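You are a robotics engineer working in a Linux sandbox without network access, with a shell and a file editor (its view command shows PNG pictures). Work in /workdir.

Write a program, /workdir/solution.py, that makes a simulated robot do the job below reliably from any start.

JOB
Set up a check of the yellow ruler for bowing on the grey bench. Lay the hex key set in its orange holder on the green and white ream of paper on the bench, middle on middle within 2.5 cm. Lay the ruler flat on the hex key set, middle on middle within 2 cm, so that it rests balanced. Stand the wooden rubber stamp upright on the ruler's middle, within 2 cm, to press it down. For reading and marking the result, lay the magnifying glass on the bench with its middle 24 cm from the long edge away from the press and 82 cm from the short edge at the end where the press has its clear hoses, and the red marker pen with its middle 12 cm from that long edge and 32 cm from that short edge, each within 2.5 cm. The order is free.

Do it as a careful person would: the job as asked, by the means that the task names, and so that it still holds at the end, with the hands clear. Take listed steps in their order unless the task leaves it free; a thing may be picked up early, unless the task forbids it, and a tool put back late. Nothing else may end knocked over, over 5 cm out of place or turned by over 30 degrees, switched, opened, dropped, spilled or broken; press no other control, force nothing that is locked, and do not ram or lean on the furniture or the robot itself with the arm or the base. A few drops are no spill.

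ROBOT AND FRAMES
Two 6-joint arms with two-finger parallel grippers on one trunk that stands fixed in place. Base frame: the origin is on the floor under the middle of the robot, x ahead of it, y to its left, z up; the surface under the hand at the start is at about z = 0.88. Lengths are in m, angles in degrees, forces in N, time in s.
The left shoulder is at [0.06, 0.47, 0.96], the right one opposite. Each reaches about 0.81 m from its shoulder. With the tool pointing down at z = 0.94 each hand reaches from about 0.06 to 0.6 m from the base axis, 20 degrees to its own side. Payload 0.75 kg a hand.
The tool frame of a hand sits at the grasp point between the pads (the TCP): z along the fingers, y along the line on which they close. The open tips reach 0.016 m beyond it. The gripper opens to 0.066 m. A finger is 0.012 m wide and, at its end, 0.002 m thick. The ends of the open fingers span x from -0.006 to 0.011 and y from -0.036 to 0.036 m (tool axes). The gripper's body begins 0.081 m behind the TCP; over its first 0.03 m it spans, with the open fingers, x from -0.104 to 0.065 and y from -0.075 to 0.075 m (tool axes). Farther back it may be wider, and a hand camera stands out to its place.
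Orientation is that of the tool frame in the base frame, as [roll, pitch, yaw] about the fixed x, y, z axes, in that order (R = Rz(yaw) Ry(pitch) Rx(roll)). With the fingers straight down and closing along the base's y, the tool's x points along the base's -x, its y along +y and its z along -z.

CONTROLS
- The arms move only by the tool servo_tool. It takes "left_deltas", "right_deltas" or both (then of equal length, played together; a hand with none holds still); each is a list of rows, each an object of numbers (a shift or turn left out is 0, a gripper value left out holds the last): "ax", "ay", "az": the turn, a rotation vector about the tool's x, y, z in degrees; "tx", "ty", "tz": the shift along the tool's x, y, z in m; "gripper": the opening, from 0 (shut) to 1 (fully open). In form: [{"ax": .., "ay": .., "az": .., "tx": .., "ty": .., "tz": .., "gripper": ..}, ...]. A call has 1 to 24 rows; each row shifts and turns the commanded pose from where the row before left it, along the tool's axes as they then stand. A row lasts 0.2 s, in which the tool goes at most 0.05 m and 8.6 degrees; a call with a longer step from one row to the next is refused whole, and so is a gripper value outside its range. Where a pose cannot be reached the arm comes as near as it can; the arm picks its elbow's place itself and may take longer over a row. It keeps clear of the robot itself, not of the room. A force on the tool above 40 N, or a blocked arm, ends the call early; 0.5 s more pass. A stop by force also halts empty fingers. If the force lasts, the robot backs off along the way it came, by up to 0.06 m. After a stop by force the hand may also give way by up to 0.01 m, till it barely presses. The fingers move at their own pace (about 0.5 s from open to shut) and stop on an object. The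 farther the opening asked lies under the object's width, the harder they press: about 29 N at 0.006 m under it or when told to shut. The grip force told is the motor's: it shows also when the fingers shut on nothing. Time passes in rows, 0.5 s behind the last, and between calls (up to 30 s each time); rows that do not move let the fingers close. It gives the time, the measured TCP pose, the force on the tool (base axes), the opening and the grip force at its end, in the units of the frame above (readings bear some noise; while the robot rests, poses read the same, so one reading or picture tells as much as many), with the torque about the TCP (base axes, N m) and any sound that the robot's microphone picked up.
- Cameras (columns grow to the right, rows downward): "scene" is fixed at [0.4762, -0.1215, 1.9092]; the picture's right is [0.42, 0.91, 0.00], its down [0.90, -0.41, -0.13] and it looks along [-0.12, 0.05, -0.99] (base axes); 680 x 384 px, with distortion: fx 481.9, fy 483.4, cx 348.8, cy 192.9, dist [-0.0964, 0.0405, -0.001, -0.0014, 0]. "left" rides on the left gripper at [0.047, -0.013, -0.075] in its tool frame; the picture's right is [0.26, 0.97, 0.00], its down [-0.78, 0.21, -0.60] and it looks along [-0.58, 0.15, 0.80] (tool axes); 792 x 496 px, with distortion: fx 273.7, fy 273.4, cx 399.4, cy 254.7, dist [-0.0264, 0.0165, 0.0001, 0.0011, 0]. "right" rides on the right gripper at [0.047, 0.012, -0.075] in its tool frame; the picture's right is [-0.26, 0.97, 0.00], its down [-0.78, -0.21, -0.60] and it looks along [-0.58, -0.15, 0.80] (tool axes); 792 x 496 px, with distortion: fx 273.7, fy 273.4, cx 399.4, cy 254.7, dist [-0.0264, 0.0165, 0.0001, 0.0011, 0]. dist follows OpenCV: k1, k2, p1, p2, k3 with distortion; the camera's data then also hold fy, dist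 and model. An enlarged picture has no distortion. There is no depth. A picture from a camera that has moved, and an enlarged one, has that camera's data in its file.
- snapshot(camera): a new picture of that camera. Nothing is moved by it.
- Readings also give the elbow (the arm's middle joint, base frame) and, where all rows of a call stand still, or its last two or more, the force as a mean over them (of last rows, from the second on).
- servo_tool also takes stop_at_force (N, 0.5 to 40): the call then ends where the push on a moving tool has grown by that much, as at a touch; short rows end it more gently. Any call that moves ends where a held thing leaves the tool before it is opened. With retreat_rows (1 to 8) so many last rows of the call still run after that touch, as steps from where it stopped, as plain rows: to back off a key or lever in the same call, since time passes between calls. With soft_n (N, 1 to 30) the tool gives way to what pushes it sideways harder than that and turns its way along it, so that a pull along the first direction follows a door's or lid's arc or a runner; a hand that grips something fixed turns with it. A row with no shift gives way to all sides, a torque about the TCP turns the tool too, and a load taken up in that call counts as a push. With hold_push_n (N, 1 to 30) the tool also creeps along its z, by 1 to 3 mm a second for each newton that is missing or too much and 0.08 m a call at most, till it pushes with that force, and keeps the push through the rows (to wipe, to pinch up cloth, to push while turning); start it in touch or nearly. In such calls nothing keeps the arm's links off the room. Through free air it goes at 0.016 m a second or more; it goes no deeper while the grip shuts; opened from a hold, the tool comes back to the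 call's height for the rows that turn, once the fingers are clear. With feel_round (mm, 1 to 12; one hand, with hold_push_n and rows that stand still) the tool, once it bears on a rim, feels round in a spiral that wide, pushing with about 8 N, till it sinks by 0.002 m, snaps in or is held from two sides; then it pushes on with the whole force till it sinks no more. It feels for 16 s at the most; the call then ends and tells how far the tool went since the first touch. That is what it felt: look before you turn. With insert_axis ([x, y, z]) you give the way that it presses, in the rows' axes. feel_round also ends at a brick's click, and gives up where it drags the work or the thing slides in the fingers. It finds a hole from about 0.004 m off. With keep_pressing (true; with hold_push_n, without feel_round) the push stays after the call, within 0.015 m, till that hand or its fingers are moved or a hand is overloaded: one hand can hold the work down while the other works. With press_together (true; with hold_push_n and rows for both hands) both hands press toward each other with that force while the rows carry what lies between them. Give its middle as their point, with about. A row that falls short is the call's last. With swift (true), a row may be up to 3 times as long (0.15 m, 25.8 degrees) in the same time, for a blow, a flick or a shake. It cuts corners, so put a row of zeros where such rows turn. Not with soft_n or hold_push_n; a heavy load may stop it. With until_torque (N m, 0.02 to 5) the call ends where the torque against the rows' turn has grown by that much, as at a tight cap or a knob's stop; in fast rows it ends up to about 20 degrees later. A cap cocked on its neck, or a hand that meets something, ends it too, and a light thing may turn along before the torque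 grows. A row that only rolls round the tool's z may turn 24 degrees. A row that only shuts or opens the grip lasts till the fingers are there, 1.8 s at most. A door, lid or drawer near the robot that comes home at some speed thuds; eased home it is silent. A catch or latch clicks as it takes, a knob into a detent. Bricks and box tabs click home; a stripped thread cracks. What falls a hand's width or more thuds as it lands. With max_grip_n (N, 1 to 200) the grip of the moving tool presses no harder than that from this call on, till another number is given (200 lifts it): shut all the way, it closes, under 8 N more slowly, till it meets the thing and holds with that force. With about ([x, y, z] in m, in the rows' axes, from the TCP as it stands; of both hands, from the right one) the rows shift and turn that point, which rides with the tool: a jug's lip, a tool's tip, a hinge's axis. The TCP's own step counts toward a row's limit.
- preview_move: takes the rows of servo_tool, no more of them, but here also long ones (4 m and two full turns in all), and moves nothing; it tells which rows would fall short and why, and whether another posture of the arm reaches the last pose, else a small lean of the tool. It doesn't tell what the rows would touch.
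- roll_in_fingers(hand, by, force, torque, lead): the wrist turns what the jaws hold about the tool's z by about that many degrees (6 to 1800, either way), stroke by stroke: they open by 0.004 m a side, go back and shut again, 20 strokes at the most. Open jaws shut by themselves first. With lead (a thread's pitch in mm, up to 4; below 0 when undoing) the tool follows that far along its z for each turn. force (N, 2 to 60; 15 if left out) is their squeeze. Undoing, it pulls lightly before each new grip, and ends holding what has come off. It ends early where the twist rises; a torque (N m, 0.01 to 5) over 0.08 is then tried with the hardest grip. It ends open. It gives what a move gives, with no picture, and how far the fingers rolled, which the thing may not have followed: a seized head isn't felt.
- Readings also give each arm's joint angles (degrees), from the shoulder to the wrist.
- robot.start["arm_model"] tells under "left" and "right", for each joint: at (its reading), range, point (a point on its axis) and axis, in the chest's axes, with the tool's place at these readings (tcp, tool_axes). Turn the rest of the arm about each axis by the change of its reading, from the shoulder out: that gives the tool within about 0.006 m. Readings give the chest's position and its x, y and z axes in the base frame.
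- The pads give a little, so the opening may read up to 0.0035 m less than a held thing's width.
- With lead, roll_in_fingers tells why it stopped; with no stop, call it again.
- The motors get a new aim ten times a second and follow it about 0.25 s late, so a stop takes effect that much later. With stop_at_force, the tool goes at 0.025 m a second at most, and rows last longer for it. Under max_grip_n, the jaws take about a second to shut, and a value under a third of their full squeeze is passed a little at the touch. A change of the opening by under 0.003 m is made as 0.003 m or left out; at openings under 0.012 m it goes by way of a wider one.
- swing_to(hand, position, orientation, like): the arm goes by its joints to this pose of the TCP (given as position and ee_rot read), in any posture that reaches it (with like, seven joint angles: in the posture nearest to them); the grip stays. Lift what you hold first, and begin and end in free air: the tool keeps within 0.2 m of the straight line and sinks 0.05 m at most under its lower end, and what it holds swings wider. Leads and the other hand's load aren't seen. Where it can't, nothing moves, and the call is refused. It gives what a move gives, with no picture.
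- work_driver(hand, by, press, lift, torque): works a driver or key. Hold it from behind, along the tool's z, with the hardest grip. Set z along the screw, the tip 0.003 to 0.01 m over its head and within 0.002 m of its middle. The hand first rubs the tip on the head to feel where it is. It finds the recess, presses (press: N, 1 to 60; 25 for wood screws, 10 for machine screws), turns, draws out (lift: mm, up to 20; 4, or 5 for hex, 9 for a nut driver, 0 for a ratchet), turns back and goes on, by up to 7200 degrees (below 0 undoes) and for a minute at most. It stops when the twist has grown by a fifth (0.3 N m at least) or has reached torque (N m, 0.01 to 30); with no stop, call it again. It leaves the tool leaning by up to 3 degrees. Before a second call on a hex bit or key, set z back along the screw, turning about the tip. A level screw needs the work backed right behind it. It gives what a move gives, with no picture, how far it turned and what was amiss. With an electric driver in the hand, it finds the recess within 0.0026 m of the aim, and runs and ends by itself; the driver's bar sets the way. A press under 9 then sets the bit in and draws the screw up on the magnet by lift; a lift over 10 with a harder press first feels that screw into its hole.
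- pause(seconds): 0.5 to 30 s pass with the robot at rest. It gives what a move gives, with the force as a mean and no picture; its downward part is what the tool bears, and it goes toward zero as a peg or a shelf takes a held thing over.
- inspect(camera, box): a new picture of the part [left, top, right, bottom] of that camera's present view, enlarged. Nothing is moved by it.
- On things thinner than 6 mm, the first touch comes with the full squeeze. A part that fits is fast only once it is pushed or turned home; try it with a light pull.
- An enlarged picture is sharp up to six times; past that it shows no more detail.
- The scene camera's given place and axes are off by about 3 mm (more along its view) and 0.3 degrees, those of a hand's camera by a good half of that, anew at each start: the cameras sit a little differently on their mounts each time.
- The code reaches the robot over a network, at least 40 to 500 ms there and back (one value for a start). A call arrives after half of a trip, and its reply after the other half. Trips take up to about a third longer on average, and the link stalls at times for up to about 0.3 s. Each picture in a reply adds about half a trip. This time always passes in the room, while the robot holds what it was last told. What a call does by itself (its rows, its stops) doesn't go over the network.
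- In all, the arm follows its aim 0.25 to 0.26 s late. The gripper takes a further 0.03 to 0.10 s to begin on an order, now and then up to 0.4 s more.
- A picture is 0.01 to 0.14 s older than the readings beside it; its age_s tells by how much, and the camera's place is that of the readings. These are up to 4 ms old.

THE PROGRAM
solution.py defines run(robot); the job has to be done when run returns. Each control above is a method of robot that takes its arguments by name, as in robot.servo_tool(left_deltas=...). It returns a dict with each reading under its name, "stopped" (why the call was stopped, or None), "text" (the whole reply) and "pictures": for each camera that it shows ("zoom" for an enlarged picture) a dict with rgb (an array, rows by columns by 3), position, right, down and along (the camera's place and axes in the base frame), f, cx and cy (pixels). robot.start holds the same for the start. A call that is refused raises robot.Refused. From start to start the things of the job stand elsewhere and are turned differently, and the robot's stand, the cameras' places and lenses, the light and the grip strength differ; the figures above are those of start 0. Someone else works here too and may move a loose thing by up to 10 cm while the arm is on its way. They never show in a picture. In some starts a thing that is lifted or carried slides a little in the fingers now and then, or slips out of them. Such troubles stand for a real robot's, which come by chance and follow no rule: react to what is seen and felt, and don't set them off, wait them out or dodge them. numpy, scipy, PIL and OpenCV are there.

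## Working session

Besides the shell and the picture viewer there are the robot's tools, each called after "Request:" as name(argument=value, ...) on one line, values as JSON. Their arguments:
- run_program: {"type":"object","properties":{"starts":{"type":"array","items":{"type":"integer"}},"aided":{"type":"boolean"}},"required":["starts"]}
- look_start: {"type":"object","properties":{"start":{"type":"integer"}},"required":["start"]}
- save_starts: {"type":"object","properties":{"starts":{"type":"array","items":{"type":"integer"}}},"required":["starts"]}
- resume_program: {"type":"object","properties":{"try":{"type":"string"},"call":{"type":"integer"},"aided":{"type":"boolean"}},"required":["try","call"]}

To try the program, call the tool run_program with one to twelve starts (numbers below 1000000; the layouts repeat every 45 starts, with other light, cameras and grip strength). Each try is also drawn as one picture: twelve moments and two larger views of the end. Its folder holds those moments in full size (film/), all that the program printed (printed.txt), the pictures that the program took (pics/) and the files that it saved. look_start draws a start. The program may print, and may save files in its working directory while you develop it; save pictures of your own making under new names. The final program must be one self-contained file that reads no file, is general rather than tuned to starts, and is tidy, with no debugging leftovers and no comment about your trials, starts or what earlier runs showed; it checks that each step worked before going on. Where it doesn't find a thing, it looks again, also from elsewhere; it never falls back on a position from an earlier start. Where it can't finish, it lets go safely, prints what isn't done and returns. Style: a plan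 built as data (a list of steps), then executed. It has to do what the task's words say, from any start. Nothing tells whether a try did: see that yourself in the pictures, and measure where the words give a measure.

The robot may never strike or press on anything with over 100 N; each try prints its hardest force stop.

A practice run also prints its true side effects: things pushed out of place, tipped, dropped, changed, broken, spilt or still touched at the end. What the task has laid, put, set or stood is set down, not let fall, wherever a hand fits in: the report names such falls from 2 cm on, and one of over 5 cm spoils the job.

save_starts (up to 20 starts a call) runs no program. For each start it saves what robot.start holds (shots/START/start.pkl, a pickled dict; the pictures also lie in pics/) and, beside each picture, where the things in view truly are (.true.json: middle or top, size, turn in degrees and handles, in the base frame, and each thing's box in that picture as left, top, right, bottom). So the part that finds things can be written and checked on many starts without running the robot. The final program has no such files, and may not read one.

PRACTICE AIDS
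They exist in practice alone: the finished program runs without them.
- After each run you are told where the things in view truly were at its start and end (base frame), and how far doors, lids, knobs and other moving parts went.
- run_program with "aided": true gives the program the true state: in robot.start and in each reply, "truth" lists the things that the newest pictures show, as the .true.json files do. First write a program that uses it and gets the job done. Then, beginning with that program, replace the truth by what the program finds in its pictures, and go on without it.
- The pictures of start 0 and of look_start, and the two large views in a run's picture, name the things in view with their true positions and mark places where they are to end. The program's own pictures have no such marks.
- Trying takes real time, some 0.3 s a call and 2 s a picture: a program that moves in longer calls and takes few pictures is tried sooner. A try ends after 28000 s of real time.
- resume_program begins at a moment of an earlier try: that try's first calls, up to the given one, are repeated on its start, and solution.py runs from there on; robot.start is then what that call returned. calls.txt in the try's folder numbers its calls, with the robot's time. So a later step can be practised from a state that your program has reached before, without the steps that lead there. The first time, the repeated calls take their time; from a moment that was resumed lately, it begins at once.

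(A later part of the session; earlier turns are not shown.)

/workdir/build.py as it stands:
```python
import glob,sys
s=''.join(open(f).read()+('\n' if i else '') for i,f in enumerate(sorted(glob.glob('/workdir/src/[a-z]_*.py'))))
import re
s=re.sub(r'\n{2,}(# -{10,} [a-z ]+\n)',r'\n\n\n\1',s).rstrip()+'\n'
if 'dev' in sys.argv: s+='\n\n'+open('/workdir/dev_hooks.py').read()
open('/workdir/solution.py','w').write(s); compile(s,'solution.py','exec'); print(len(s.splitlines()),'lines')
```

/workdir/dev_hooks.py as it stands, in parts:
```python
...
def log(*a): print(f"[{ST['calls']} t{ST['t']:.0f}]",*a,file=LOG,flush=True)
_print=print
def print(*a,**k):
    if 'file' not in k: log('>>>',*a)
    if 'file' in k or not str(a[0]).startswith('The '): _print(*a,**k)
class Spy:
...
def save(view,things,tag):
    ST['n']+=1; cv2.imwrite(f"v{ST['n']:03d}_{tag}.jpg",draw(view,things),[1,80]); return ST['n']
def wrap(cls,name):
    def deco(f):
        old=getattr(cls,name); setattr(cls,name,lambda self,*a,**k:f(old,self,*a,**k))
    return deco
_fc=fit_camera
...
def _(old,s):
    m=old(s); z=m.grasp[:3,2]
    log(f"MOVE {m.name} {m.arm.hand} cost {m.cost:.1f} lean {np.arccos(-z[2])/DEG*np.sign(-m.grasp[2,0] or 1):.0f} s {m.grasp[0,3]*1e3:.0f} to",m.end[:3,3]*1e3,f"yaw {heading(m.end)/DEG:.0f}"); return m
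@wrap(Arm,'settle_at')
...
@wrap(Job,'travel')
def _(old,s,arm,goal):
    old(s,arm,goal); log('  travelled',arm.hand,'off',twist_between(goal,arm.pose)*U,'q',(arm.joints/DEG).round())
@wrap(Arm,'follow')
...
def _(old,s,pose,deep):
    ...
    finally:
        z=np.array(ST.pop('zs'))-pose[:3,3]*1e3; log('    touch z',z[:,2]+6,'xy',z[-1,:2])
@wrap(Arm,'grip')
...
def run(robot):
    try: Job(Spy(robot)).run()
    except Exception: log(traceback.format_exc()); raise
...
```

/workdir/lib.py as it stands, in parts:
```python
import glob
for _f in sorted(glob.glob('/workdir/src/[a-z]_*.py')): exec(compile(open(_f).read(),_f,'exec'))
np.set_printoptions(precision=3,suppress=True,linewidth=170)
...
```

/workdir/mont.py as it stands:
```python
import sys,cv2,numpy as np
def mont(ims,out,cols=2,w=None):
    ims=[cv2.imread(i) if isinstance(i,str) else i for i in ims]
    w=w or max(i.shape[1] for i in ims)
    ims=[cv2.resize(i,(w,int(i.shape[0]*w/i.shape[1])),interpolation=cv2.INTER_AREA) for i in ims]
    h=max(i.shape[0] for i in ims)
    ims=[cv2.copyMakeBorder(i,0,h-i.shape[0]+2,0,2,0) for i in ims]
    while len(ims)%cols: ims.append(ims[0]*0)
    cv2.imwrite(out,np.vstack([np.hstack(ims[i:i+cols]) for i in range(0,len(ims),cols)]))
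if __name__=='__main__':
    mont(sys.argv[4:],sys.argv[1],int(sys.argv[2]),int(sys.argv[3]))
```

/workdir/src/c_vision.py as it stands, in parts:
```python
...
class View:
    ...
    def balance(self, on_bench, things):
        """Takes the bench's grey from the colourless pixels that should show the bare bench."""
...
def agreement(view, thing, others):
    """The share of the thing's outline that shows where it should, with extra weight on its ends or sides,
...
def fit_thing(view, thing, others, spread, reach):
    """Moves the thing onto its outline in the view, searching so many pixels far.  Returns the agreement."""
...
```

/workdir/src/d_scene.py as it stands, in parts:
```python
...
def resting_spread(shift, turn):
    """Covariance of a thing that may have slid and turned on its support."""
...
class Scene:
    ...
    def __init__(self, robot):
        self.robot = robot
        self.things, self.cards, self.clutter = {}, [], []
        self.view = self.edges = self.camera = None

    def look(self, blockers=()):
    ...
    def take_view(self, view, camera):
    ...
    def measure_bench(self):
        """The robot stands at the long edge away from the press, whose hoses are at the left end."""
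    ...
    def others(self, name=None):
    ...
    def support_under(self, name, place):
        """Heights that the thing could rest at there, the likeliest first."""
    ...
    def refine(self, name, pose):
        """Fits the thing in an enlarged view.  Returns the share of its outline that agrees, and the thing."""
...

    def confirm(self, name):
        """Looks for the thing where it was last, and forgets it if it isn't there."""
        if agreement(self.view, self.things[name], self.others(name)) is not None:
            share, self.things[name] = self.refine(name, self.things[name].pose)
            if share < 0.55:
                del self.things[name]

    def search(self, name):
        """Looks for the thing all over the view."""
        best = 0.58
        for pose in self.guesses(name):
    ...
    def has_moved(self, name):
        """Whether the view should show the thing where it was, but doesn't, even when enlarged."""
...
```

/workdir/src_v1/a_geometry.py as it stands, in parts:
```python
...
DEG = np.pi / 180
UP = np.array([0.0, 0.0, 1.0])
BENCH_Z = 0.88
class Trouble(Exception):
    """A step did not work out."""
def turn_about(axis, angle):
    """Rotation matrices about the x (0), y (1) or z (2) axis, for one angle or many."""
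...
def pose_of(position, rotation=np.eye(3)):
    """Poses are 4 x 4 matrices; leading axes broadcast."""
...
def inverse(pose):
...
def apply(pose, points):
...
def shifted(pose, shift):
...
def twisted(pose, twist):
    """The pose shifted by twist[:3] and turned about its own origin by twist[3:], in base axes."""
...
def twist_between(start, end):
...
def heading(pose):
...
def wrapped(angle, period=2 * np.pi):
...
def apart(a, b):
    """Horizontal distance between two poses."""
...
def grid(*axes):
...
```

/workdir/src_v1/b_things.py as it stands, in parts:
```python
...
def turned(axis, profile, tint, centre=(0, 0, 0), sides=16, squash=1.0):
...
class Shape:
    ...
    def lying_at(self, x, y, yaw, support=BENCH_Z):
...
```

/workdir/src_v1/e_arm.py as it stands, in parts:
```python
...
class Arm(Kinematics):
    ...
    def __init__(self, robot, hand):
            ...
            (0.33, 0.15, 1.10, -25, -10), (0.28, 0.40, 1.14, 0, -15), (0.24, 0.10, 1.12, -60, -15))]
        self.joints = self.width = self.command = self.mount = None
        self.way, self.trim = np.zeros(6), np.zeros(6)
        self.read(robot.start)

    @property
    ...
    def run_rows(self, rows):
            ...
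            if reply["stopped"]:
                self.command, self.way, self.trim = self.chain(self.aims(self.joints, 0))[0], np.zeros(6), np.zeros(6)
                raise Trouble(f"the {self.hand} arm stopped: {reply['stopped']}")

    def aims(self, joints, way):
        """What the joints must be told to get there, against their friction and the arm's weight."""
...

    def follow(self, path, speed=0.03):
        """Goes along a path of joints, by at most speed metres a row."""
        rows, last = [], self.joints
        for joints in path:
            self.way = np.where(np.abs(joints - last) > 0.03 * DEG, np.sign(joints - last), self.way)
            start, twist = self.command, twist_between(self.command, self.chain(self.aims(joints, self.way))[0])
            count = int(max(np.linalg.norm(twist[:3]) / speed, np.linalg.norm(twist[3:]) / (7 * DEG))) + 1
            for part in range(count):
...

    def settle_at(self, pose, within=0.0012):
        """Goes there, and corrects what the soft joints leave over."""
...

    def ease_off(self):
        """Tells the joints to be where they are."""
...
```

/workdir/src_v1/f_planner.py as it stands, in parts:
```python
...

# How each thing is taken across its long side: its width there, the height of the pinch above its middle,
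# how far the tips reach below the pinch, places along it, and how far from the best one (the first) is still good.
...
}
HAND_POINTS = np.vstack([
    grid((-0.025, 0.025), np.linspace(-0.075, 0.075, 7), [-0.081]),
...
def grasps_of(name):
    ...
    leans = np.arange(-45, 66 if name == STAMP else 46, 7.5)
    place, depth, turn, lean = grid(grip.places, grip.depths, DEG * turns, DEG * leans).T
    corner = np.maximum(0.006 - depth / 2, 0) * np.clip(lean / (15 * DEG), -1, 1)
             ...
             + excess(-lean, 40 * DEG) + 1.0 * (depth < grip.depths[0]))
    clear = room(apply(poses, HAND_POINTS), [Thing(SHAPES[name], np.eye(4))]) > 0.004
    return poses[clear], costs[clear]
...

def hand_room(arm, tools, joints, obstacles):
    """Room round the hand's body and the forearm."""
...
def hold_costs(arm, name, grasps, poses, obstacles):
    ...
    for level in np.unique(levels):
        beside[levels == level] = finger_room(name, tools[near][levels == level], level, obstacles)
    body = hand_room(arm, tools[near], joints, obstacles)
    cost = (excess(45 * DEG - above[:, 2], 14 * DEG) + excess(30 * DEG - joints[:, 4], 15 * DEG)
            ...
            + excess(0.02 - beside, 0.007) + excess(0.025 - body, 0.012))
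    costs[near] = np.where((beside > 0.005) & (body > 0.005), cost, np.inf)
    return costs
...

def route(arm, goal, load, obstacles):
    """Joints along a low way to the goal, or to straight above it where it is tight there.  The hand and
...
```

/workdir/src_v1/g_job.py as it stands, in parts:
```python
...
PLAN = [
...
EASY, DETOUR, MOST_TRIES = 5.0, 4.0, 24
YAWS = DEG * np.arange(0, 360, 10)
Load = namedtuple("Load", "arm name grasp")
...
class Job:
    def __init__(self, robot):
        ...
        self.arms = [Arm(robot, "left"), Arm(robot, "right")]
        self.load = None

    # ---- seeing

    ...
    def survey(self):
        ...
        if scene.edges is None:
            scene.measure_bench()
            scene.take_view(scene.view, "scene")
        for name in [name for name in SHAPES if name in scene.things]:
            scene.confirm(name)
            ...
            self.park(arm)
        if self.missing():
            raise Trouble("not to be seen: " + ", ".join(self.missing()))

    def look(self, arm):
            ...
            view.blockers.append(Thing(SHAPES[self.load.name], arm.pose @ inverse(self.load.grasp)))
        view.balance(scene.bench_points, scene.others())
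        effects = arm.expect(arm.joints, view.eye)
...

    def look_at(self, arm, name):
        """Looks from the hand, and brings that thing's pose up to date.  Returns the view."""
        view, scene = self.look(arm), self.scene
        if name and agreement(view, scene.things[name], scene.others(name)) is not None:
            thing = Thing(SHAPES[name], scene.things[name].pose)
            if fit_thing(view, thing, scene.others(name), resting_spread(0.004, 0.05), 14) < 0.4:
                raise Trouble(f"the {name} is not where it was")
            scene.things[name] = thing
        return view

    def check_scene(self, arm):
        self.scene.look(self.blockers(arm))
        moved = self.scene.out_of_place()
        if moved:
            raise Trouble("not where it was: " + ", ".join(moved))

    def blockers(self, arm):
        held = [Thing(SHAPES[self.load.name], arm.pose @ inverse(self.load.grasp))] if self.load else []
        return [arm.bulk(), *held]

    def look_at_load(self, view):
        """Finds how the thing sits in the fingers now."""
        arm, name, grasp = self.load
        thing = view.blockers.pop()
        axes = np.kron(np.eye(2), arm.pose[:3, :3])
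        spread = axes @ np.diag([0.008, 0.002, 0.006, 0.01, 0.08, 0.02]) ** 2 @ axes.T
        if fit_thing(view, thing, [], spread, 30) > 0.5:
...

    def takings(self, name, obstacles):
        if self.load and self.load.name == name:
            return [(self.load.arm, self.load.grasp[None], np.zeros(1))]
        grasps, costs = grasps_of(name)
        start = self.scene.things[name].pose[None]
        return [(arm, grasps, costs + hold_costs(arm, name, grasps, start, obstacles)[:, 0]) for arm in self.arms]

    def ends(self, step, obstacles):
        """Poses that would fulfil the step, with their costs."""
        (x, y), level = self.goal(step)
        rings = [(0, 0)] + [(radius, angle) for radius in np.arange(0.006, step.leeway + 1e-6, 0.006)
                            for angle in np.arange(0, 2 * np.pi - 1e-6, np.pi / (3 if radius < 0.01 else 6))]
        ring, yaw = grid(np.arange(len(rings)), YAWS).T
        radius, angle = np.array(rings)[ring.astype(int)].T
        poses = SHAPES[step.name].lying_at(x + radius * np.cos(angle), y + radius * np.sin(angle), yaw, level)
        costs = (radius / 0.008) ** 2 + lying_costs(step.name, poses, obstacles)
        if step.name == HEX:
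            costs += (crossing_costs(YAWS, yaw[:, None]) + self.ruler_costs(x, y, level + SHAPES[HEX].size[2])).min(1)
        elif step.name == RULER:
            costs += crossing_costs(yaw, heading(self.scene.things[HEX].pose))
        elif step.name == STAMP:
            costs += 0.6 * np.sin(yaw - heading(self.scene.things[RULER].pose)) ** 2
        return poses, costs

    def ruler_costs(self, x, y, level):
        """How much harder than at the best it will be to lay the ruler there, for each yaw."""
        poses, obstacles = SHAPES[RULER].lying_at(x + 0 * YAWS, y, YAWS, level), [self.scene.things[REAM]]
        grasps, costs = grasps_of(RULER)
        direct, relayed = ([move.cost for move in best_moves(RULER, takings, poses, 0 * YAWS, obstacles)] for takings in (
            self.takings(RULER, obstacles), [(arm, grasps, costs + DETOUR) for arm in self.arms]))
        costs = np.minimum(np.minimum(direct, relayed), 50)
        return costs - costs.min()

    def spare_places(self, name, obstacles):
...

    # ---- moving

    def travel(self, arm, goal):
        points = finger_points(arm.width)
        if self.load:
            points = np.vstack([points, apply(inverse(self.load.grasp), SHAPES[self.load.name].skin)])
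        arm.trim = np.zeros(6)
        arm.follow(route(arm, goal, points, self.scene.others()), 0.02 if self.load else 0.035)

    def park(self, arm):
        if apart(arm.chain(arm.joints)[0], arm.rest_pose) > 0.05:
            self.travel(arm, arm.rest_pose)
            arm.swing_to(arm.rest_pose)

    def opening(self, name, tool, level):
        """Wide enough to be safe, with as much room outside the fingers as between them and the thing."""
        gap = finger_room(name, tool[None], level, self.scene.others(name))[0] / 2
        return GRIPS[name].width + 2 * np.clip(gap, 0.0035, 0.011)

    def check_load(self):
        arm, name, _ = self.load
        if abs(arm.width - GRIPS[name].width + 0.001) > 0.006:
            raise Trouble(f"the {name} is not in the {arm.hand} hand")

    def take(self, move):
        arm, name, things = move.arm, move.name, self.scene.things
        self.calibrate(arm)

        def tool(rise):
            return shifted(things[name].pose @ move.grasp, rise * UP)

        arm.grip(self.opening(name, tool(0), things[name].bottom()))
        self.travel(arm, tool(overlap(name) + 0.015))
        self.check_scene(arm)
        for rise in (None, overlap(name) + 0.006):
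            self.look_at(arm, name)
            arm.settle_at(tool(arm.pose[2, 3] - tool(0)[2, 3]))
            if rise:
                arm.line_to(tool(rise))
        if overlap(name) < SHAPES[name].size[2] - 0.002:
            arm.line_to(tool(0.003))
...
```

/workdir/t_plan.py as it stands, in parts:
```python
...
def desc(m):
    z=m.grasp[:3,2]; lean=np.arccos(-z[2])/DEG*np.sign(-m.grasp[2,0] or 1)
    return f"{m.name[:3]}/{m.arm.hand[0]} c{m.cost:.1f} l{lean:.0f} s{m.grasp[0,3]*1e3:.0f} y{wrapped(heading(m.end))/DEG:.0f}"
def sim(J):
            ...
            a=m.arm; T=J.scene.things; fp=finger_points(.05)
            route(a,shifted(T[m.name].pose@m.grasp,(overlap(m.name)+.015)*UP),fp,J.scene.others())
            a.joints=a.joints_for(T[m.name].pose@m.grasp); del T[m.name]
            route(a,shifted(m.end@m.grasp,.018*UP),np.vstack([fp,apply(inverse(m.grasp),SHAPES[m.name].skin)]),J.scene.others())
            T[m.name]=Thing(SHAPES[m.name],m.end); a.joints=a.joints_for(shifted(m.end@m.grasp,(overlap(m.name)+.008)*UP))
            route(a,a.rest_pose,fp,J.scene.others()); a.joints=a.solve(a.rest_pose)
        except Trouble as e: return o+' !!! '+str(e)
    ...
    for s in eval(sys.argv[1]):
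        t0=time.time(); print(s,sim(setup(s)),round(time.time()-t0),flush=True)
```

```bash
cd /workdir && cat > ed.py <<'E'
def sub(path,old,new,count=1):
    s=open(path).read(); assert s.count(old)>=1,(path,old); open(path,'w').write(s.replace(old,new,count))
def between(path,start,end,new):
    s=open(path).read(); i=s.index(start); j=s.index(end,i) if end else len(s); open(path,'w').write(s[:i]+new+s[j:])
G,T,V,S,A,P,J=['src/'+n+'.py' for n in ('a_geometry','b_things','c_vision','d_scene','e_arm','f_planner','g_job')]
E
python3 - <<'E'
import os; os.chdir('/workdir')
exec(open('ed.py').read())
sub(A,'''                self.command, self.way, self.trim = self.chain(self.aims(self.joints, 0))[0], np.zeros(6), np.zeros(6)
                raise Trouble(f"the {self.hand} arm stopped: {reply['stopped']}")
''','''                self.command, self.way, self.trim = self.chain(self.joints)[0], np.zeros(6), np.zeros(6)
                raise Trouble(f"the {self.hand} arm {reply['stopped']}")
''')
between(A,'    def aims(self','    def follow(','')
sub(A,'''        """Goes along a path of joints, by at most speed metres a row."""
''','''        """Goes along a path of joints, by at most speed metres a row, aiming ahead of friction and weight."""
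''')
sub(A,'''            start, twist = self.command, twist_between(self.command, self.chain(self.aims(joints, self.way))[0])
''','''            aim = joints + FRICTION_LAG * self.way - SAG_PER_TORQUE * self.weight_torques(joints) + self.trim
            start, twist = self.command, twist_between(self.command, self.chain(aim)[0])
''')
between(A,'    def settle_at(','    def ease_off(','''    def sink_to(self, pose):
        """Goes down there in short stretches, so that it presses only lightly on anything that it meets."""
        start = self.pose
        twist = twist_between(start, pose)
        for part in np.linspace(0, twist, int(abs(twist[2]) / 0.012) + 2)[1:]:
            self.line_to(twisted(start, part))
            if self.pose[2, 3] > start[2, 3] + part[2] + 0.009:
                raise Trouble(f"something is in the {self.hand} hand's way down")

    def settle_at(self, pose, within=0.0012):
        """Goes there, and corrects what the soft joints leave over."""
        joints = self.joints_for(pose)
        self.line_to(pose)
        for _ in range(4):
            twist = twist_between(self.pose, pose)
            if np.linalg.norm(twist[:3] * (1, 1, 0.6)) < within and np.linalg.norm(twist[3:]) < 0.7 * DEG:
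                break
            self.trim = np.clip(self.trim + 0.7 * (joints - self.joints), -0.8 * DEG, 0.8 * DEG)
            self.follow([joints])

    def lower_till_touch(self, pose, beyond):
        """Sinks in small steps toward the pose, and at most that far beyond it, till the readings stop following.
        Returns whether they did.  A touch that comes early needs more proof."""
        step, heights = 0.002, [self.pose[2, 3] - pose[2, 3]]
        for rise in np.arange(heights[0] - step, -beyond, -step):
            self.follow([self.joints_for(shifted(pose, rise * UP))])
            heights.append(self.pose[2, 3] - pose[2, 3])
            behind = heights[-1] - rise
            if (len(heights) > 2 and heights[-3] - heights[-1] < 0.8 * step
                    and behind > np.interp(heights[-1], (0.002, 0.006), (0.003, 0.006))):
                return True
        return False

''')

between(P,'# How each thing is taken','HAND_POINTS =','''# How each thing is taken across its long side: its width there, the height of the pinch above its middle, how
# far the tips reach below the pinch, places along it, how far from the best one (the first) is still good, and
# by how many degrees the hand may be rolled about it to keep off a neighbour.
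Grip = namedtuple("Grip", "width height depths places leeway rolls")
GRIPS = {
    HEX: Grip(0.036, 0.005, (0.009, 0.002), (0, -0.015, 0.015, -0.03, 0.03, -0.042, 0.042), 0.025, (0, -11, 11)),
    RULER: Grip(0.034, 0.0, (0.0015,), (0, *(0.015 * k for k in range(-9, 10) if k)), 0.035, (0,)),
    STAMP: Grip(0.030, 0.024, (0.011,), (0,), 1.0, (0,)),
    GLASS: Grip(0.018, 0.0, (0.009,), (0.008, 0.02, 0.035), 0.02, (0,)),
    MARKER: Grip(0.018, 0.0, (0.009,), (0, -0.03, 0.02, 0.035, -0.045, 0.05, -0.058, 0.06), 0.045, (0, -20, 20)),
}
''')
between(P,'    place, depth, turn, lean = grid(','    clear = room(','''    place, depth, turn, lean, roll = grid(grip.places, grip.depths, DEG * turns, DEG * leans, DEG * np.array(grip.rolls)).T
    costs = (((place - grip.places[0]) / grip.leeway) ** 2 + 0.6 * (lean / (45 * DEG)) ** 2
             + excess(-lean, 40 * DEG) + 1.0 * (depth < grip.depths[0]) + 3.0 * (roll != 0))
    depth = np.minimum(depth, SHAPES[name].size[2] / 2 + grip.height - (grip.width / 2 + 0.005) * np.abs(np.sin(roll)))
    corner = np.maximum(0.006 - depth / 2, 0) * np.clip(lean / (15 * DEG), -1, 1)
    back = (depth - (0.006 - np.abs(corner)) * np.abs(np.sin(lean))) / np.cos(lean)
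    pinch = np.c_[0.002 + corner, 0 * back, TIP - back]
    poses = (pose_of(np.c_[place, 0 * place, 0 * place + grip.height], turn_about(0, roll) @ tool_turn(turn, lean))
             @ pose_of(-pinch))
''')
sub(P,'''def hand_room(''','''def borne(tools, level, obstacles):
    """Whether the support at that level reaches under the fingertips, so that touching it can be felt."""
    tips = apply(tools, TIP * UP[None]) * (1, 1, 0) + (level - 0.002) * UP
    return (level < BENCH_Z + 0.003) | (room(tips, obstacles) < 0.014)


def hand_room(''')
sub(P,'''        beside[levels == level] = finger_room(name, tools[near][levels == level], level, obstacles)
''','''        these = tools[near][levels == level]
        beside[levels == level] = finger_room(name, these, level, obstacles) * borne(these, level, obstacles)
''')
sub(P,'np.where((beside > 0.005) & (body > 0.005), cost, np.inf)','np.where((beside > 0.004) & (body > 0.005), cost, np.inf)')
between(P,'def route(',None,'''def route(arm, goal, load, obstacles, floor):
    """Joints along a low way to the goal, or to above it where it is tight there.  The hand and its load
    (points in the tool frame) pass over the floor and over everything by a margin."""
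    start, end = arm.joints, arm.joints_for(goal)
    count = int(max(apart(arm.pose, goal) / 0.015, np.abs(end - start).max() / (4 * DEG))) + 3
    points = np.vstack([load, HAND_POINTS])
    poses = arm.true_pose(np.linspace(start, end, count))
    poses[:, 2, 3] = np.linspace(arm.pose[2, 3], goal[2, 3], count)
    for _ in range(120):
        spots = apply(poses, points)
        tight = np.minimum(room(spots, obstacles), spots[..., 2].min(-1) - floor) < 0.021
        far = arm.joints_for(poses, 1)[:, 2] < JOINT_RANGE[0, 2] - 2 * DEG
        if not (tight | far).any():
            break
        tight, far = (np.convolve(flags, np.ones(5))[2:-2] > 0 for flags in (tight, far))
        poses[tight, 2, 3] += 0.004
        poses[far, :2, 3] += 0.005 * (arm.shoulder - poses[far, :3, 3] + HAND * poses[far, :3, 2])[:, :2]
    rise = twist_between(arm.pose, poses[0])
    rising = twisted(arm.pose, np.linspace(0, rise, int(rise[2] / 0.01) + 2))[1:-1]
    path = arm.joints_for(np.array([*rising, *poses]))
    if tight.any() or np.abs(np.diff(path, axis=0)).max() > 45 * DEG:
        raise Trouble(f"there is no free way for the {arm.hand} hand")
    return path
''')
E
python3 t_scene.py shots; python3 t_scene.py runs
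```

```text
 3 bias[ 4. -7.] goals[-0.  1.][2. 1.] rea:0,0,-0 hex:MISSING rul:-0,0,-0 rub:-0,1,-1 mag:1,-0,-1 mar:1,-0,-0 11 8 3 4.9
 4 bias[-0. -1.] goals[-1.  3.][-1.  2.] rea:0,0,0 hex:-3,-1,-0 rul:-2,-1,0 rub:-1,1,1Z! mag:165,8,71 mar:-2,1,-0 11 8 4 4.9
10 bias[-3. -5.] goals[2. 4.][2. 3.] rea:0,0,1 hex:MISSING rul:1,1,0 rub:2,-1,2 mag:4,-1,-0 mar:-1,2,-0 10 7 5 5.3
14 bias[-1. -0.] goals[ 1. -0.][-0. -0.] rea:0,0,0 hex:-0,-2,-0 rul:0,-1,0 rub:1,1,-4 mag:173,-15,90 mar:-2,-2,-0 11 8 3 5.2
15 bias[ 0. -0.] goals[ 2. -1.][ 0. -2.] rea:0,0,0 hex:-3,2,-1 rul:0,2,0 rub:0,2,7 mag:3,3,-0 mar:-1,-1,-0 9 4 3 5.2Traceback (most recent call last):
  File "/workdir/t_scene.py", line 29, in <module>
    bias=S.things[REAM].pose[:2,3]-T[REAM].pose[:2,3]
         ~~~~~~~~^^^^^^
KeyError: 'ream of paper'
```

```bash
cd /workdir && sed -i "s#glob.glob('/workdir/src/\[a-z\]_\*.py')#glob.glob('/workdir/'+__import__('os').environ.get('SRC','src')+'/[a-z]_*.py')#" lib.py && sed -i "s#        bias=S.things\[REAM\]#        if REAM not in S.things: print(s,'NO REAM',S.view.grey); continue\n        bias=S.things[REAM]#" t_scene.py && (SRC=src_v1 python3 t_scene.py shots > /tmp/o1.txt 2>&1 & python3 t_scene.py shots > /tmp/o2.txt 2>&1; wait; cut -c1-3,35-150 /tmp/o1.txt; echo; cut -c1-3,35-150 /tmp/o2.txt; grep NO /tmp/o2.txt)
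```

```text
 3  1.] rea:0,0,-0 hex:MISSING rul:-0,0,-0 rub:-0,1,-1 mag:1,-0,-1 mar:1,-0,-0 11 8 3 5.7
 4 .  2.] rea:0,0,0 hex:-3,-1,-0 rul:-2,-1,0 rub:-1,1,1Z! mag:166,7,70 mar:-2,1,-0 11 8 5 6.3
10 .] rea:0,0,1 hex:MISSING rul:1,1,0 rub:2,-1,2 mag:4,-1,-0 mar:-1,2,0 10 7 4 5.3
14 . -0.] rea:0,0,0 hex:-0,-2,-0 rul:0,-1,0 rub:1,1,-4 mag:179,-122,-83 mar:-2,-2,-0 11 8 3 5.4
15 . -2.] rea:0,0,0 hex:-3,2,-1 rul:0,2,0 rub:0,2,7 mag:3,3,-0 mar:-1,-1,0 9 4 3 6.1
16 4]
17 .  0.] rea:0,0,-0 hex:MISSING rul:-1,-1,-0 rub:1,-10,46Z! mag:0,-0,-1 mar:1,-0,-0 13 7 5 5.6
18 . -4.] rea:0,0,-0 hex:-2,-1,-1 rul:0,-1,0 rub:-1,7,14 mag:3,0,-0 mar:-0,-3,0 12 7 5 5.9
22 . -1.] rea:0,0,-0 hex:-1,1,-0 rul:-0,-1,0 rub:1,-1,-1 mag:162,46,-87 mar:-1,-0,0 12 7 4 5.2
31  2.] rea:0,0,-0 hex:0,2,-0 rul:0,0,-0 rub:MISSING mag:0,-1,-1 mar:1,1,-0 9 4 2 5.0

 3  1.] rea:0,0,-0 hex:MISSING rul:-0,0,-0 rub:-0,1,-1 mag:1,-0,-1 mar:1,-0,-0 11 8 3 5.8
 4 .  2.] rea:0,0,0 hex:-3,-1,-0 rul:-2,-1,0 rub:-1,1,1Z! mag:165,8,71 mar:-2,1,-0 11 8 4 6.2
10 .] rea:0,0,1 hex:MISSING rul:1,1,0 rub:2,-1,2 mag:4,-1,-0 mar:-1,2,-0 10 7 5 5.7
14 . -0.] rea:0,0,0 hex:-0,-2,-0 rul:0,-1,0 rub:1,1,-4 mag:173,-15,90 mar:-2,-2,-0 11 8 3 5.5
15 . -2.] rea:0,0,0 hex:-3,2,-1 rul:0,2,0 rub:0,2,7 mag:3,3,-0 mar:-1,-1,-0 9 4 3 5.8
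16 3]
17 .  0.] rea:0,0,-0 hex:MISSING rul:-1,-1,-0 rub:1,-10,46Z! mag:1,-0,-0 mar:1,-0,-0 13 7 5 4.8
18 . -4.] rea:0,0,-0 hex:-2,-1,-1 rul:0,-1,0 rub:-1,7,14 mag:3,0,-0 mar:-0,-3,0 12 7 5 5.6
20 .  4.] rea:0,0,0 hex:-5,2,0 rul:-2,-0,0 rub:-2,-2,5 mag:-0,-1,-0 mar:-3,2,0 10 8 5 5.9
22 . -1.] rea:0,0,-0 hex:-1,1,-0 rul:-0,-1,0 rub:1,-1,-1 mag:161,46,90 mar:-1,-0,0 12 7 4 5.8
31  2.] rea:0,0,-0 hex:0,2,-0 rul:0,0,-0 rub:MISSING mag:0,-1,-1 mar:1,1,-0 9 4 2 5.2
16 NO REAM [149.773 164.436 173.363]
```

```bash
cd /workdir && python3 - <<'E'
exec(open('ed.py').read())
sub(S,'''        self.things, self.cards, self.clutter = {}, [], []
''','''        self.things, self.cards, self.clutter = {}, [], []
        self.unsure = set()
''')
between(S,'    def confirm(self','    def search(','''    def confirm(self, name):
        """Looks for the thing where it was last, and forgets it if it isn't there."""
        share = agreement(self.view, self.things[name], self.others(name))
        if share is not None:
            share, self.things[name] = self.refine(name, self.things[name].pose)
        if name in self.unsure if share is None else share < 0.55:
            del self.things[name]
        self.unsure.discard(name)

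''')
sub(J,'''        self.load = None

    # ---- seeing''','''        self.load, self.alarms, self.failures = None, [], []

    # ---- seeing''')
sub(J,'''            scene.measure_bench()
            scene.take_view(scene.view, "scene")
''','''            scene.measure_bench()
''')
sub(J,'''        if self.missing():
            raise Trouble("not to be seen: "''','''        if self.missing() and not (self.load and REAM in scene.things):
            raise Trouble("not to be seen: "''')
sub(J,'view.balance(scene.bench_points, scene.others())','view.balance(scene.on_bench, scene.others())')
between(J,'    def look_at(self','    def blockers(','''    def look_at(self, arm, name):
        """Looks from the hand, and brings that thing's pose up to date.  Returns the view."""
        view, scene = self.look(arm), self.scene
        if name and agreement(view, scene.things[name], scene.others(name)) is not None:
            thing = Thing(SHAPES[name], scene.things[name].pose)
            if fit_thing(view, thing, scene.others(name), resting_spread(0.004, 0.05), 14) > 0.4:
                scene.things[name] = thing
            else:
                self.raise_alarm(name)
        return view

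    def check_scene(self, arm):
        self.scene.look(self.blockers(arm))
        for name in self.scene.things:
            if self.scene.has_moved(name):
                self.raise_alarm(name)

    def raise_alarm(self, name):
        """The thing seems to have moved.  That is let pass only if it was found at this very place again."""
        pose = self.scene.things[name].pose
        if not any(key == name and apart(pose, earlier) < 0.006 for key, earlier in self.alarms):
            self.alarms.append((name, pose))
            self.scene.unsure.add(name)
            raise Trouble(f"the {name} is not where it was")

''')
between(J,'    def takings(self','    def ruler_costs(','''    def takings(self, name, obstacles):
        """Each arm with its grasps and what they cost; those like one that has failed cost more."""
        if self.load and self.load.name == name:
            return [(self.load.arm, self.load.grasp[None], np.zeros(1))]
        grasps, grasp_costs = grasps_of(name)
        start, takings = self.scene.things[name].pose[None], []
        for arm in self.arms:
            costs = grasp_costs + hold_costs(arm, name, grasps, start, obstacles)[:, 0]
            for failed in self.failures:
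                if failed.arm is arm and failed.name == name:
                    costs += 2 * np.exp(-(((grasps - failed.grasp) * (2, 2, 2, 30)) ** 2).sum((1, 2)))
            takings.append((arm, grasps, costs))
        return takings

    def ends(self, step, obstacles):
        """Poses that would fulfil the step, with their costs."""
        (x, y), level = self.goal(step)
        square = heading(self.scene.things[REAM].pose)
        rings = [(0, 0)] + [(radius, square + angle) for radius in np.arange(0.006, step.leeway + 1e-6, 0.006)
                            for angle in np.arange(0, 2 * np.pi - 1e-6, np.pi / (4 if radius < 0.01 else 6))]
        ring, yaw = grid(np.arange(len(rings)), square + YAWS).T
        radius, angle = np.array(rings)[ring.astype(int)].T
        poses = SHAPES[step.name].lying_at(x + radius * np.cos(angle), y + radius * np.sin(angle), yaw, level)
        costs = (radius / 0.008) ** 2 + lying_costs(step.name, poses, obstacles)
        if step.name == HEX:
            costs += (crossing_costs(YAWS, yaw[:, None]) + self.ruler_costs(x, y, level)).min(1)
        elif step.name == RULER:
            costs += crossing_costs(yaw, heading(self.scene.things[HEX].pose))
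        elif step.name == STAMP:
            costs += 0.6 * np.sin(yaw - heading(self.scene.things[RULER].pose)) ** 2
        return poses, costs

''')
between(J,'    def ruler_costs(','        grasps, costs = grasps_of(RULER)','''    def ruler_costs(self, x, y, level):
        """How much harder than at the best it will be to lay the ruler on the hex key set there, for each yaw."""
        if RULER not in self.scene.things:
            return 0 * YAWS
        _, width, height = SHAPES[HEX].size
        stand = Thing(Shape((0, 0, 0), [turned(2, [(0, width / 2), (height, width / 2)], None)]), pose_of((x, y, level)))
        poses, obstacles = SHAPES[RULER].lying_at(x + 0 * YAWS, y, YAWS, level + height), [self.scene.things[REAM], stand]
''')
between(J,'    # ---- moving',None,'''    # ---- moving

    def travel(self, arm, goal, floor=OVER_LOOSE_THINGS):
        points = finger_points(arm.width)
        if self.load:
            points = np.vstack([points, apply(inverse(self.load.grasp), SHAPES[self.load.name].skin)])
        arm.trim = np.zeros(6)
        arm.follow(route(arm, goal, points, self.scene.others(), floor), 0.02 if self.load else 0.035)

    def park(self, arm):
        if apart(arm.chain(arm.joints)[0], arm.rest_pose) > 0.05:
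            try:
                self.travel(arm, arm.rest_pose)
            except Trouble:
                arm.line_to(arm.pose @ pose_of(-0.1 * UP))
            arm.swing_to(arm.rest_pose)

    def hover(self, arm, tool):
        """Lines the hand up over that pose, at its present height if the arm reaches so far."""
        rises = np.linspace(arm.pose[2, 3] - tool[2, 3], 0, 20)
        reached = in_range(arm.joints_for(shifted(tool, rises[:, None] * UP)))
        arm.settle_at(shifted(tool, rises[reached.argmax()] * UP))

    def opening(self, name, tool, level):
        """Wide enough to be safe, with as much room outside the fingers as between them and the thing."""
        gap = finger_room(name, tool[None], level, self.scene.others(name))[0] / 2
        return GRIPS[name].width + 2 * np.clip(gap, 0.0035, 0.011 if abs(tool[2, 1]) < 0.1 else 0.005)

    def check_load(self):
        arm, name, _ = self.load
        if abs(arm.width - GRIPS[name].width + 0.001) > 0.006:
            raise Trouble(f"the {name} is not in the {arm.hand} hand")

    def take(self, move):
        arm, name, things = move.arm, move.name, self.scene.things

        def tool(rise):
            return shifted(things[name].pose @ move.grasp, rise * UP)

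        self.calibrate(arm)
        arm.grip(self.opening(name, tool(0), things[name].bottom()))
        for floor in (OVER_LOOSE_THINGS, BENCH_Z):
            self.travel(arm, tool(overlap(name) + 0.015), floor)
            self.check_scene(arm)
            self.look_at(arm, name)
        self.hover(arm, tool(0))
        self.failures.append(move)
        arm.sink_to(tool(overlap(name) + 0.006))
        self.look_at(arm, name)
        self.hover(arm, tool(0))
        if apply(tool(0), finger_points(arm.width))[:, 2].min() > things[name].bottom() + 0.003:
            arm.sink_to(tool(0.001))
            arm.settle_at(tool(0), 0.002)
        else:
            arm.sink_to(tool(0.007))
            self.hover(arm, tool(0))
            arm.lower_till_touch(tool(0), 0.009)
            arm.ease_off()
        arm.grip(0)
        self.load = Load(arm, name, move.grasp)
        self.check_load()
        self.failures.pop()
        del things[name]

    def lay(self, move):
        arm, name, things = move.arm, move.name, self.scene.things
        level = Thing(SHAPES[name], move.end).bottom()
        base = next((key for key, thing in things.items() if abs(thing.top() - level) < 0.001), None)
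        relative = inverse(things[base].pose) @ move.end if base else None

        def tool(rise):
            return shifted((things[base].pose @ relative if base else move.end) @ self.load.grasp, rise * UP)

        self.travel(arm, tool(0.02), BENCH_Z)
        self.check_scene(arm)
        for rise in (0.014, 0.008):
            self.check_load()
            self.look_at_load(self.look_at(arm, base))
            self.hover(arm, tool(0))
            arm.sink_to(tool(rise))
        self.hover(arm, tool(0))
        if not arm.lower_till_touch(tool(0), 0.014):
            raise Trouble(f"the {name} doesn't touch down")
        arm.ease_off()
        self.check_load()
        self.let_go(level)

    def let_go(self, level):
        """Opens the hand, notes the thing as lying on that level below it, and draws the fingers out."""
        arm, name, grasp = self.load
        pose = arm.pose @ inverse(grasp)
        self.scene.things[name] = Thing(SHAPES[name], SHAPES[name].lying_at(*pose[:2, 3], heading(pose), level))
        self.scene.unsure.add(name)
        self.load, arm.trim = None, np.zeros(6)
        arm.grip(self.opening(name, arm.pose, level))
        arm.line_to(shifted(arm.pose, (overlap(name) + 0.01) * UP), 0.008)

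    def recover(self):
        """After trouble, a hand that has lost its load opens, and one that has it leaves the scene camera's way."""
        if self.load:
            arm, name, grasp = self.load
            if name in self.scene.things or abs(arm.width - GRIPS[name].width) > 0.007:
                self.let_go(self.scene.support_under(name, (arm.pose @ inverse(grasp))[:3, 3])[0])
            else:
                aside = (arm.pose[:3, 3] + (0.4, arm.shoulder[1], arm.pose[2, 3])) / 2
                self.travel(arm, pose_of(aside, arm.pose[:3, :3]), BENCH_Z)

    def make_move(self):
        """Looks at the bench and makes the next move.  Returns whether all was found done instead."""
        self.recover()
        for arm in self.arms:
            if not (self.load and self.load.arm is arm):
                self.park(arm)
        self.survey()
        if all(self.is_done(step) for step in PLAN):
            return True
        move = self.next_move()
        print(f"The {move.arm.hand} hand moves the {move.name}.")
        if not self.load:
            self.take(move)
        self.lay(move)
        return False

    def put_away(self):
        self.lay(self.clearing_move(self.load.name))

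    def put_down_here(self):
        arm, name, grasp = self.load
        held = Thing(SHAPES[name], arm.pose @ inverse(grasp))
        arm.lower_till_touch(shifted(arm.pose, (BENCH_Z - held.bottom()) * UP), 0.01)
        self.let_go(self.scene.support_under(name, held.pose[:3, 3])[0])

    def attempt(self, action, *arguments):
        try:
            return action(*arguments)
        except (Trouble, self.scene.robot.Refused) as trouble:
            print(f"Trouble: {trouble}.")

    def run(self):
        for arm in self.arms:
            self.attempt(arm.swing_to, arm.rest_pose)
        if any(self.attempt(self.make_move) for _ in range(MOST_TRIES)):
            print("All is done.")
            return
        for action in (self.recover, self.put_away, self.put_down_here):
            if self.load:
                self.attempt(action)
        for arm in self.arms:
            self.attempt(self.park, arm)
        self.attempt(self.survey)
        print("Not done: " + (", ".join(step.name for step in PLAN if not self.is_done(step)) or "nothing") + ".")


def run(robot):
    Job(robot).run()
''')
sub(J,'''YAWS = DEG''','''OVER_LOOSE_THINGS = BENCH_Z + SHAPES[STAMP].size[2] - 0.005
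YAWS = DEG''')
sub(A,'''        self.joints = self.width = self.command = self.mount = None
        self.way, self.trim = np.zeros(6), np.zeros(6)
        self.read(robot.start)
''','''        self.joints = self.width = self.mount = None
        self.read(robot.start)
        self.command, self.way, self.trim = self.chain(self.joints)[0], np.zeros(6), np.zeros(6)
''')
D='dev_hooks.py'
sub(D,'''    if 'file' in k or not str(a[0]).startswith('The '): _print(*a,**k)''','''    if 'file' in k: _print(*a,**k)
    elif not str(a[0]).startswith('The ') and a[0] not in ST.setdefault('said',set()): ST['said'].add(a[0]); _print(a[0][:90])''')
sub(D,'''    ST['n']+=1; cv2.imwrite(''','''    ST['n']+=1
    pickle.dump(dict(png=cv2.imencode('.jpg',view.image.astype('u1'),[1,97])[1],focal=view.focal,centre=view.centre,lens=view.lens,pose=view.pose,grey=view.grey,
        blockers=[([s.corners for s in b.shape.solids],b.pose) for b in view.blockers],things=[(k,t.pose) for t in things for k,sh in SHAPES.items() if sh is t.shape],
        edges=ST['job'].scene.edges),open(f"v{ST['n']:03d}_{tag}.pkl",'wb'))
    cv2.imwrite(''')
sub(D,'''def _(old,s,arm,goal):
    old(s,arm,goal);''','''def _(old,s,arm,goal,*a):
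    old(s,arm,goal,*a);''')
sub(D,'''log('    touch z',z[:,2]+6,''','''log('    touch z',z[:,2],''')
sub(D,'''    try: Job(Spy(robot)).run()''','''    try: ST['job']=Job(Spy(robot)); ST['job'].run()''')
sub(D,'''s {m.grasp[0,3]*1e3:.0f} to"''','''roll {np.arcsin(m.grasp[2,1])/DEG:.0f} s {m.grasp[0,3]*1e3:.0f} to"''')
sub('t_plan.py','''fp,J.scene.others())
            a.joints=a.joints_for(T''','''fp,J.scene.others(),OVER_LOOSE_THINGS)
            a.joints=a.joints_for(T''')
sub('t_plan.py',"skin)]),J.scene.others())","skin)]),J.scene.others(),BENCH_Z)")
sub('t_plan.py',"route(a,a.rest_pose,fp,J.scene.others())","route(a,a.rest_pose,fp,J.scene.others(),OVER_LOOSE_THINGS)")
sub('t_plan.py','''l{lean:.0f} s''','''l{lean:.0f}{'r' if abs(m.grasp[2,1])>.1 else ''} s''')
sub('t_plan.py',''' y{wrapped(heading(m.end))/DEG:.0f}"''','"')
sub('t_plan.py',"""        t0=time.time(); print(s,sim(setup(s)),round(time.time()-t0),flush=True)""","""        t0=time.time(); o=sim(setup(s))
        if len(sys.argv)<3: o=' |'.join(p for p in o.split(' |') if '!' in p or ' c' in p and float(p.split(' c')[1].split()[0])>3.5)
        print(s,o,round(time.time()-t0),flush=True)""")
E
(OMP_NUM_THREADS=1 python3 t_plan.py 'range(0,35,2)' > /tmp/o1.txt 2>&1 & OMP_NUM_THREADS=1 python3 t_plan.py 'range(1,35,2)' > /tmp/o2.txt 2>&1; wait; cat /tmp/o1.txt /tmp/o2.txt | sort -n)
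```

```text
0  hex/l c8.1 l25r s1 17
1  rub/r c4.7 l0 s2 o248 9
2  9
3  6
4  9
5  8
6  9
7  9
8  rub/r c4.7 l0 s2 o248 9
9  hex/l c7.9 l0 s2 o263 15
10  rul/l c6.7 l30 s14 | rub/r c4.4 l30 s-1 o86 18
11  11
12 hex/l c4.1 l38 s-18 o6 | rub/r c4.7 l0 s2 o503 14
13  rul/r c4.9 l8 s3 o369 13
14  8
15  7
16 hex/l c4.6 l19r s-14 5
17  rub/r c5.4 l0 s2 o304 12
18  8
19  rul/r c3.9 l30 s-31 10
20  10
21  8
22  hex/l c5.2 l0 s2 o346 14
23  rub/r c4.8 l38 s-1 o217 |  !!! no way was found to go on 4
24  rul/r c11.3 l15 s-87 o101 11
25  9
26  rul/r c13.4 l15 s-102 o475 11
27  rul/l c4.2 l45 s-35 | rub/r c4.4 l0 s2 o389 13
28  6
29 hex/l c4.3 l23 s-15 | rub/r c4.2 l0 s1 o249 | mar/l c6.3 l15 s-44 o12 18
30  7
31  mar/l c3.7 l-15 s38 o12 5
32  10
33  rul/r c19.2 l38 s-123 o100 9
34  10
```

```bash
cd /workdir && python3 t_plan.py '[23]' v; cat > t7.py <<'E'
from t_plan import *
J=setup(23); S=J.scene; st=PLAN[1]; ob=S.others(MARKER); g=J.goal(st)[0]
print('goal',g,'in ream',apply(inverse(S.things[REAM].pose),np.r_[g,.89][None]), 'marker',S.things[MARKER].pose[:3,3])
poses,c=J.ends(st,ob); ok=np.isfinite(c); print(ok.sum(),c[ok],np.linalg.norm(poses[ok,:2,3]-g,axis=1),heading(poses[ok])/DEG)
gr,gc=grasps_of(MARKER)
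for a in J.arms:
    h=hold_costs(a,MARKER,gr,poses[ok],ob); print(a.hand,np.isfinite(h).sum(),h.min())
    tools=(poses[ok][None]@gr[:,None]).reshape(-1,4,4); fr=finger_room(MARKER,tools,.88,ob); j=a.joints_for(tools); br=hand_room(a,tools,j,ob)
    print((fr>.004).sum(),((fr>.004)&in_range(j)).sum(),((fr>.002)&in_range(j)).sum(),((fr>.002)&in_range(j)&(br>.005)).sum())
    i=np.argsort(-fr*in_range(j)*(br>.005))[:5]; print(fr[i],br[i],j[i]/DEG,gr[i//ok.sum()][:,:3,3])
E
python3 t7.py
```

```text
23 hex/l c1.6 l-15 s18 | rul/l c1.7 l38 s-18 | mag/r c2.0 l0 s10 o6 | rub/r c4.8 l38 s-1 o217 | rub/l c0.3 l30 s-1 |  !!! no way was found to go on 5
goal [0.44 0.25] in ream [[-0.147  0.049 -0.016]] marker [0.422 0.472 0.889]
6 [8.429 8.429 7.284 7.284 8.429 8.429] [0.018 0.018 0.018 0.018 0.018 0.018] [ 86. -94.  86. -94.  86. -94.]
left 0 inf
0 0 43 39
[0.003 0.003 0.003 0.003 0.003] [0.01  0.01  0.04  0.034 0.021] [[ -0.548  10.385 124.198 -65.147  52.553 147.379]
 [ -0.198  10.404 124.17  -64.974  52.783 147.501]
 [-13.83    3.036 124.471 -35.123  34.167 -69.56 ]
 [-14.511   2.88  124.33  -34.631  34.101 109.346]
 [ -3.923   7.058 124.734 -58.345  45.691 138.659]] [[-0.062 -0.004  0.012]
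 [ 0.064  0.004  0.012]
 [ 0.063  0.004  0.011]
 [ 0.059  0.005  0.013]
 [ 0.063  0.005  0.013]]
right 0 inf
0 0 0 0
[-0.013 -0.022 -0.015 -0.019 -0.019] [-0.002 -0.018 -0.002 -0.015 -0.002] [[ 66.825  74.173  11.31  -19.598 136.178 -28.222]
 [ 58.691  72.393  11.31   22.8    56.843 146.995]
 [ 66.784  74.128  11.31  -19.651 136.206 -28.299]
 [ 58.522  72.308  11.31   22.898  56.986 146.849]
 [ 66.463  74.091  11.31  -19.952 136.133 -28.752]] [[0.006 0.    0.005]
 [0.006 0.    0.005]
 [0.006 0.    0.005]
 [0.006 0.    0.005]
 [0.006 0.    0.005]]
```

View /workdir/shots/23/pics/000_scene.png

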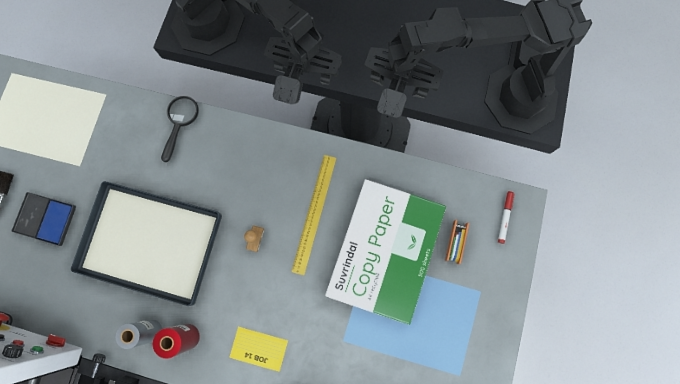

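```bash
cd /workdir && python3 build.py dev
```

```text
1600 lines
```

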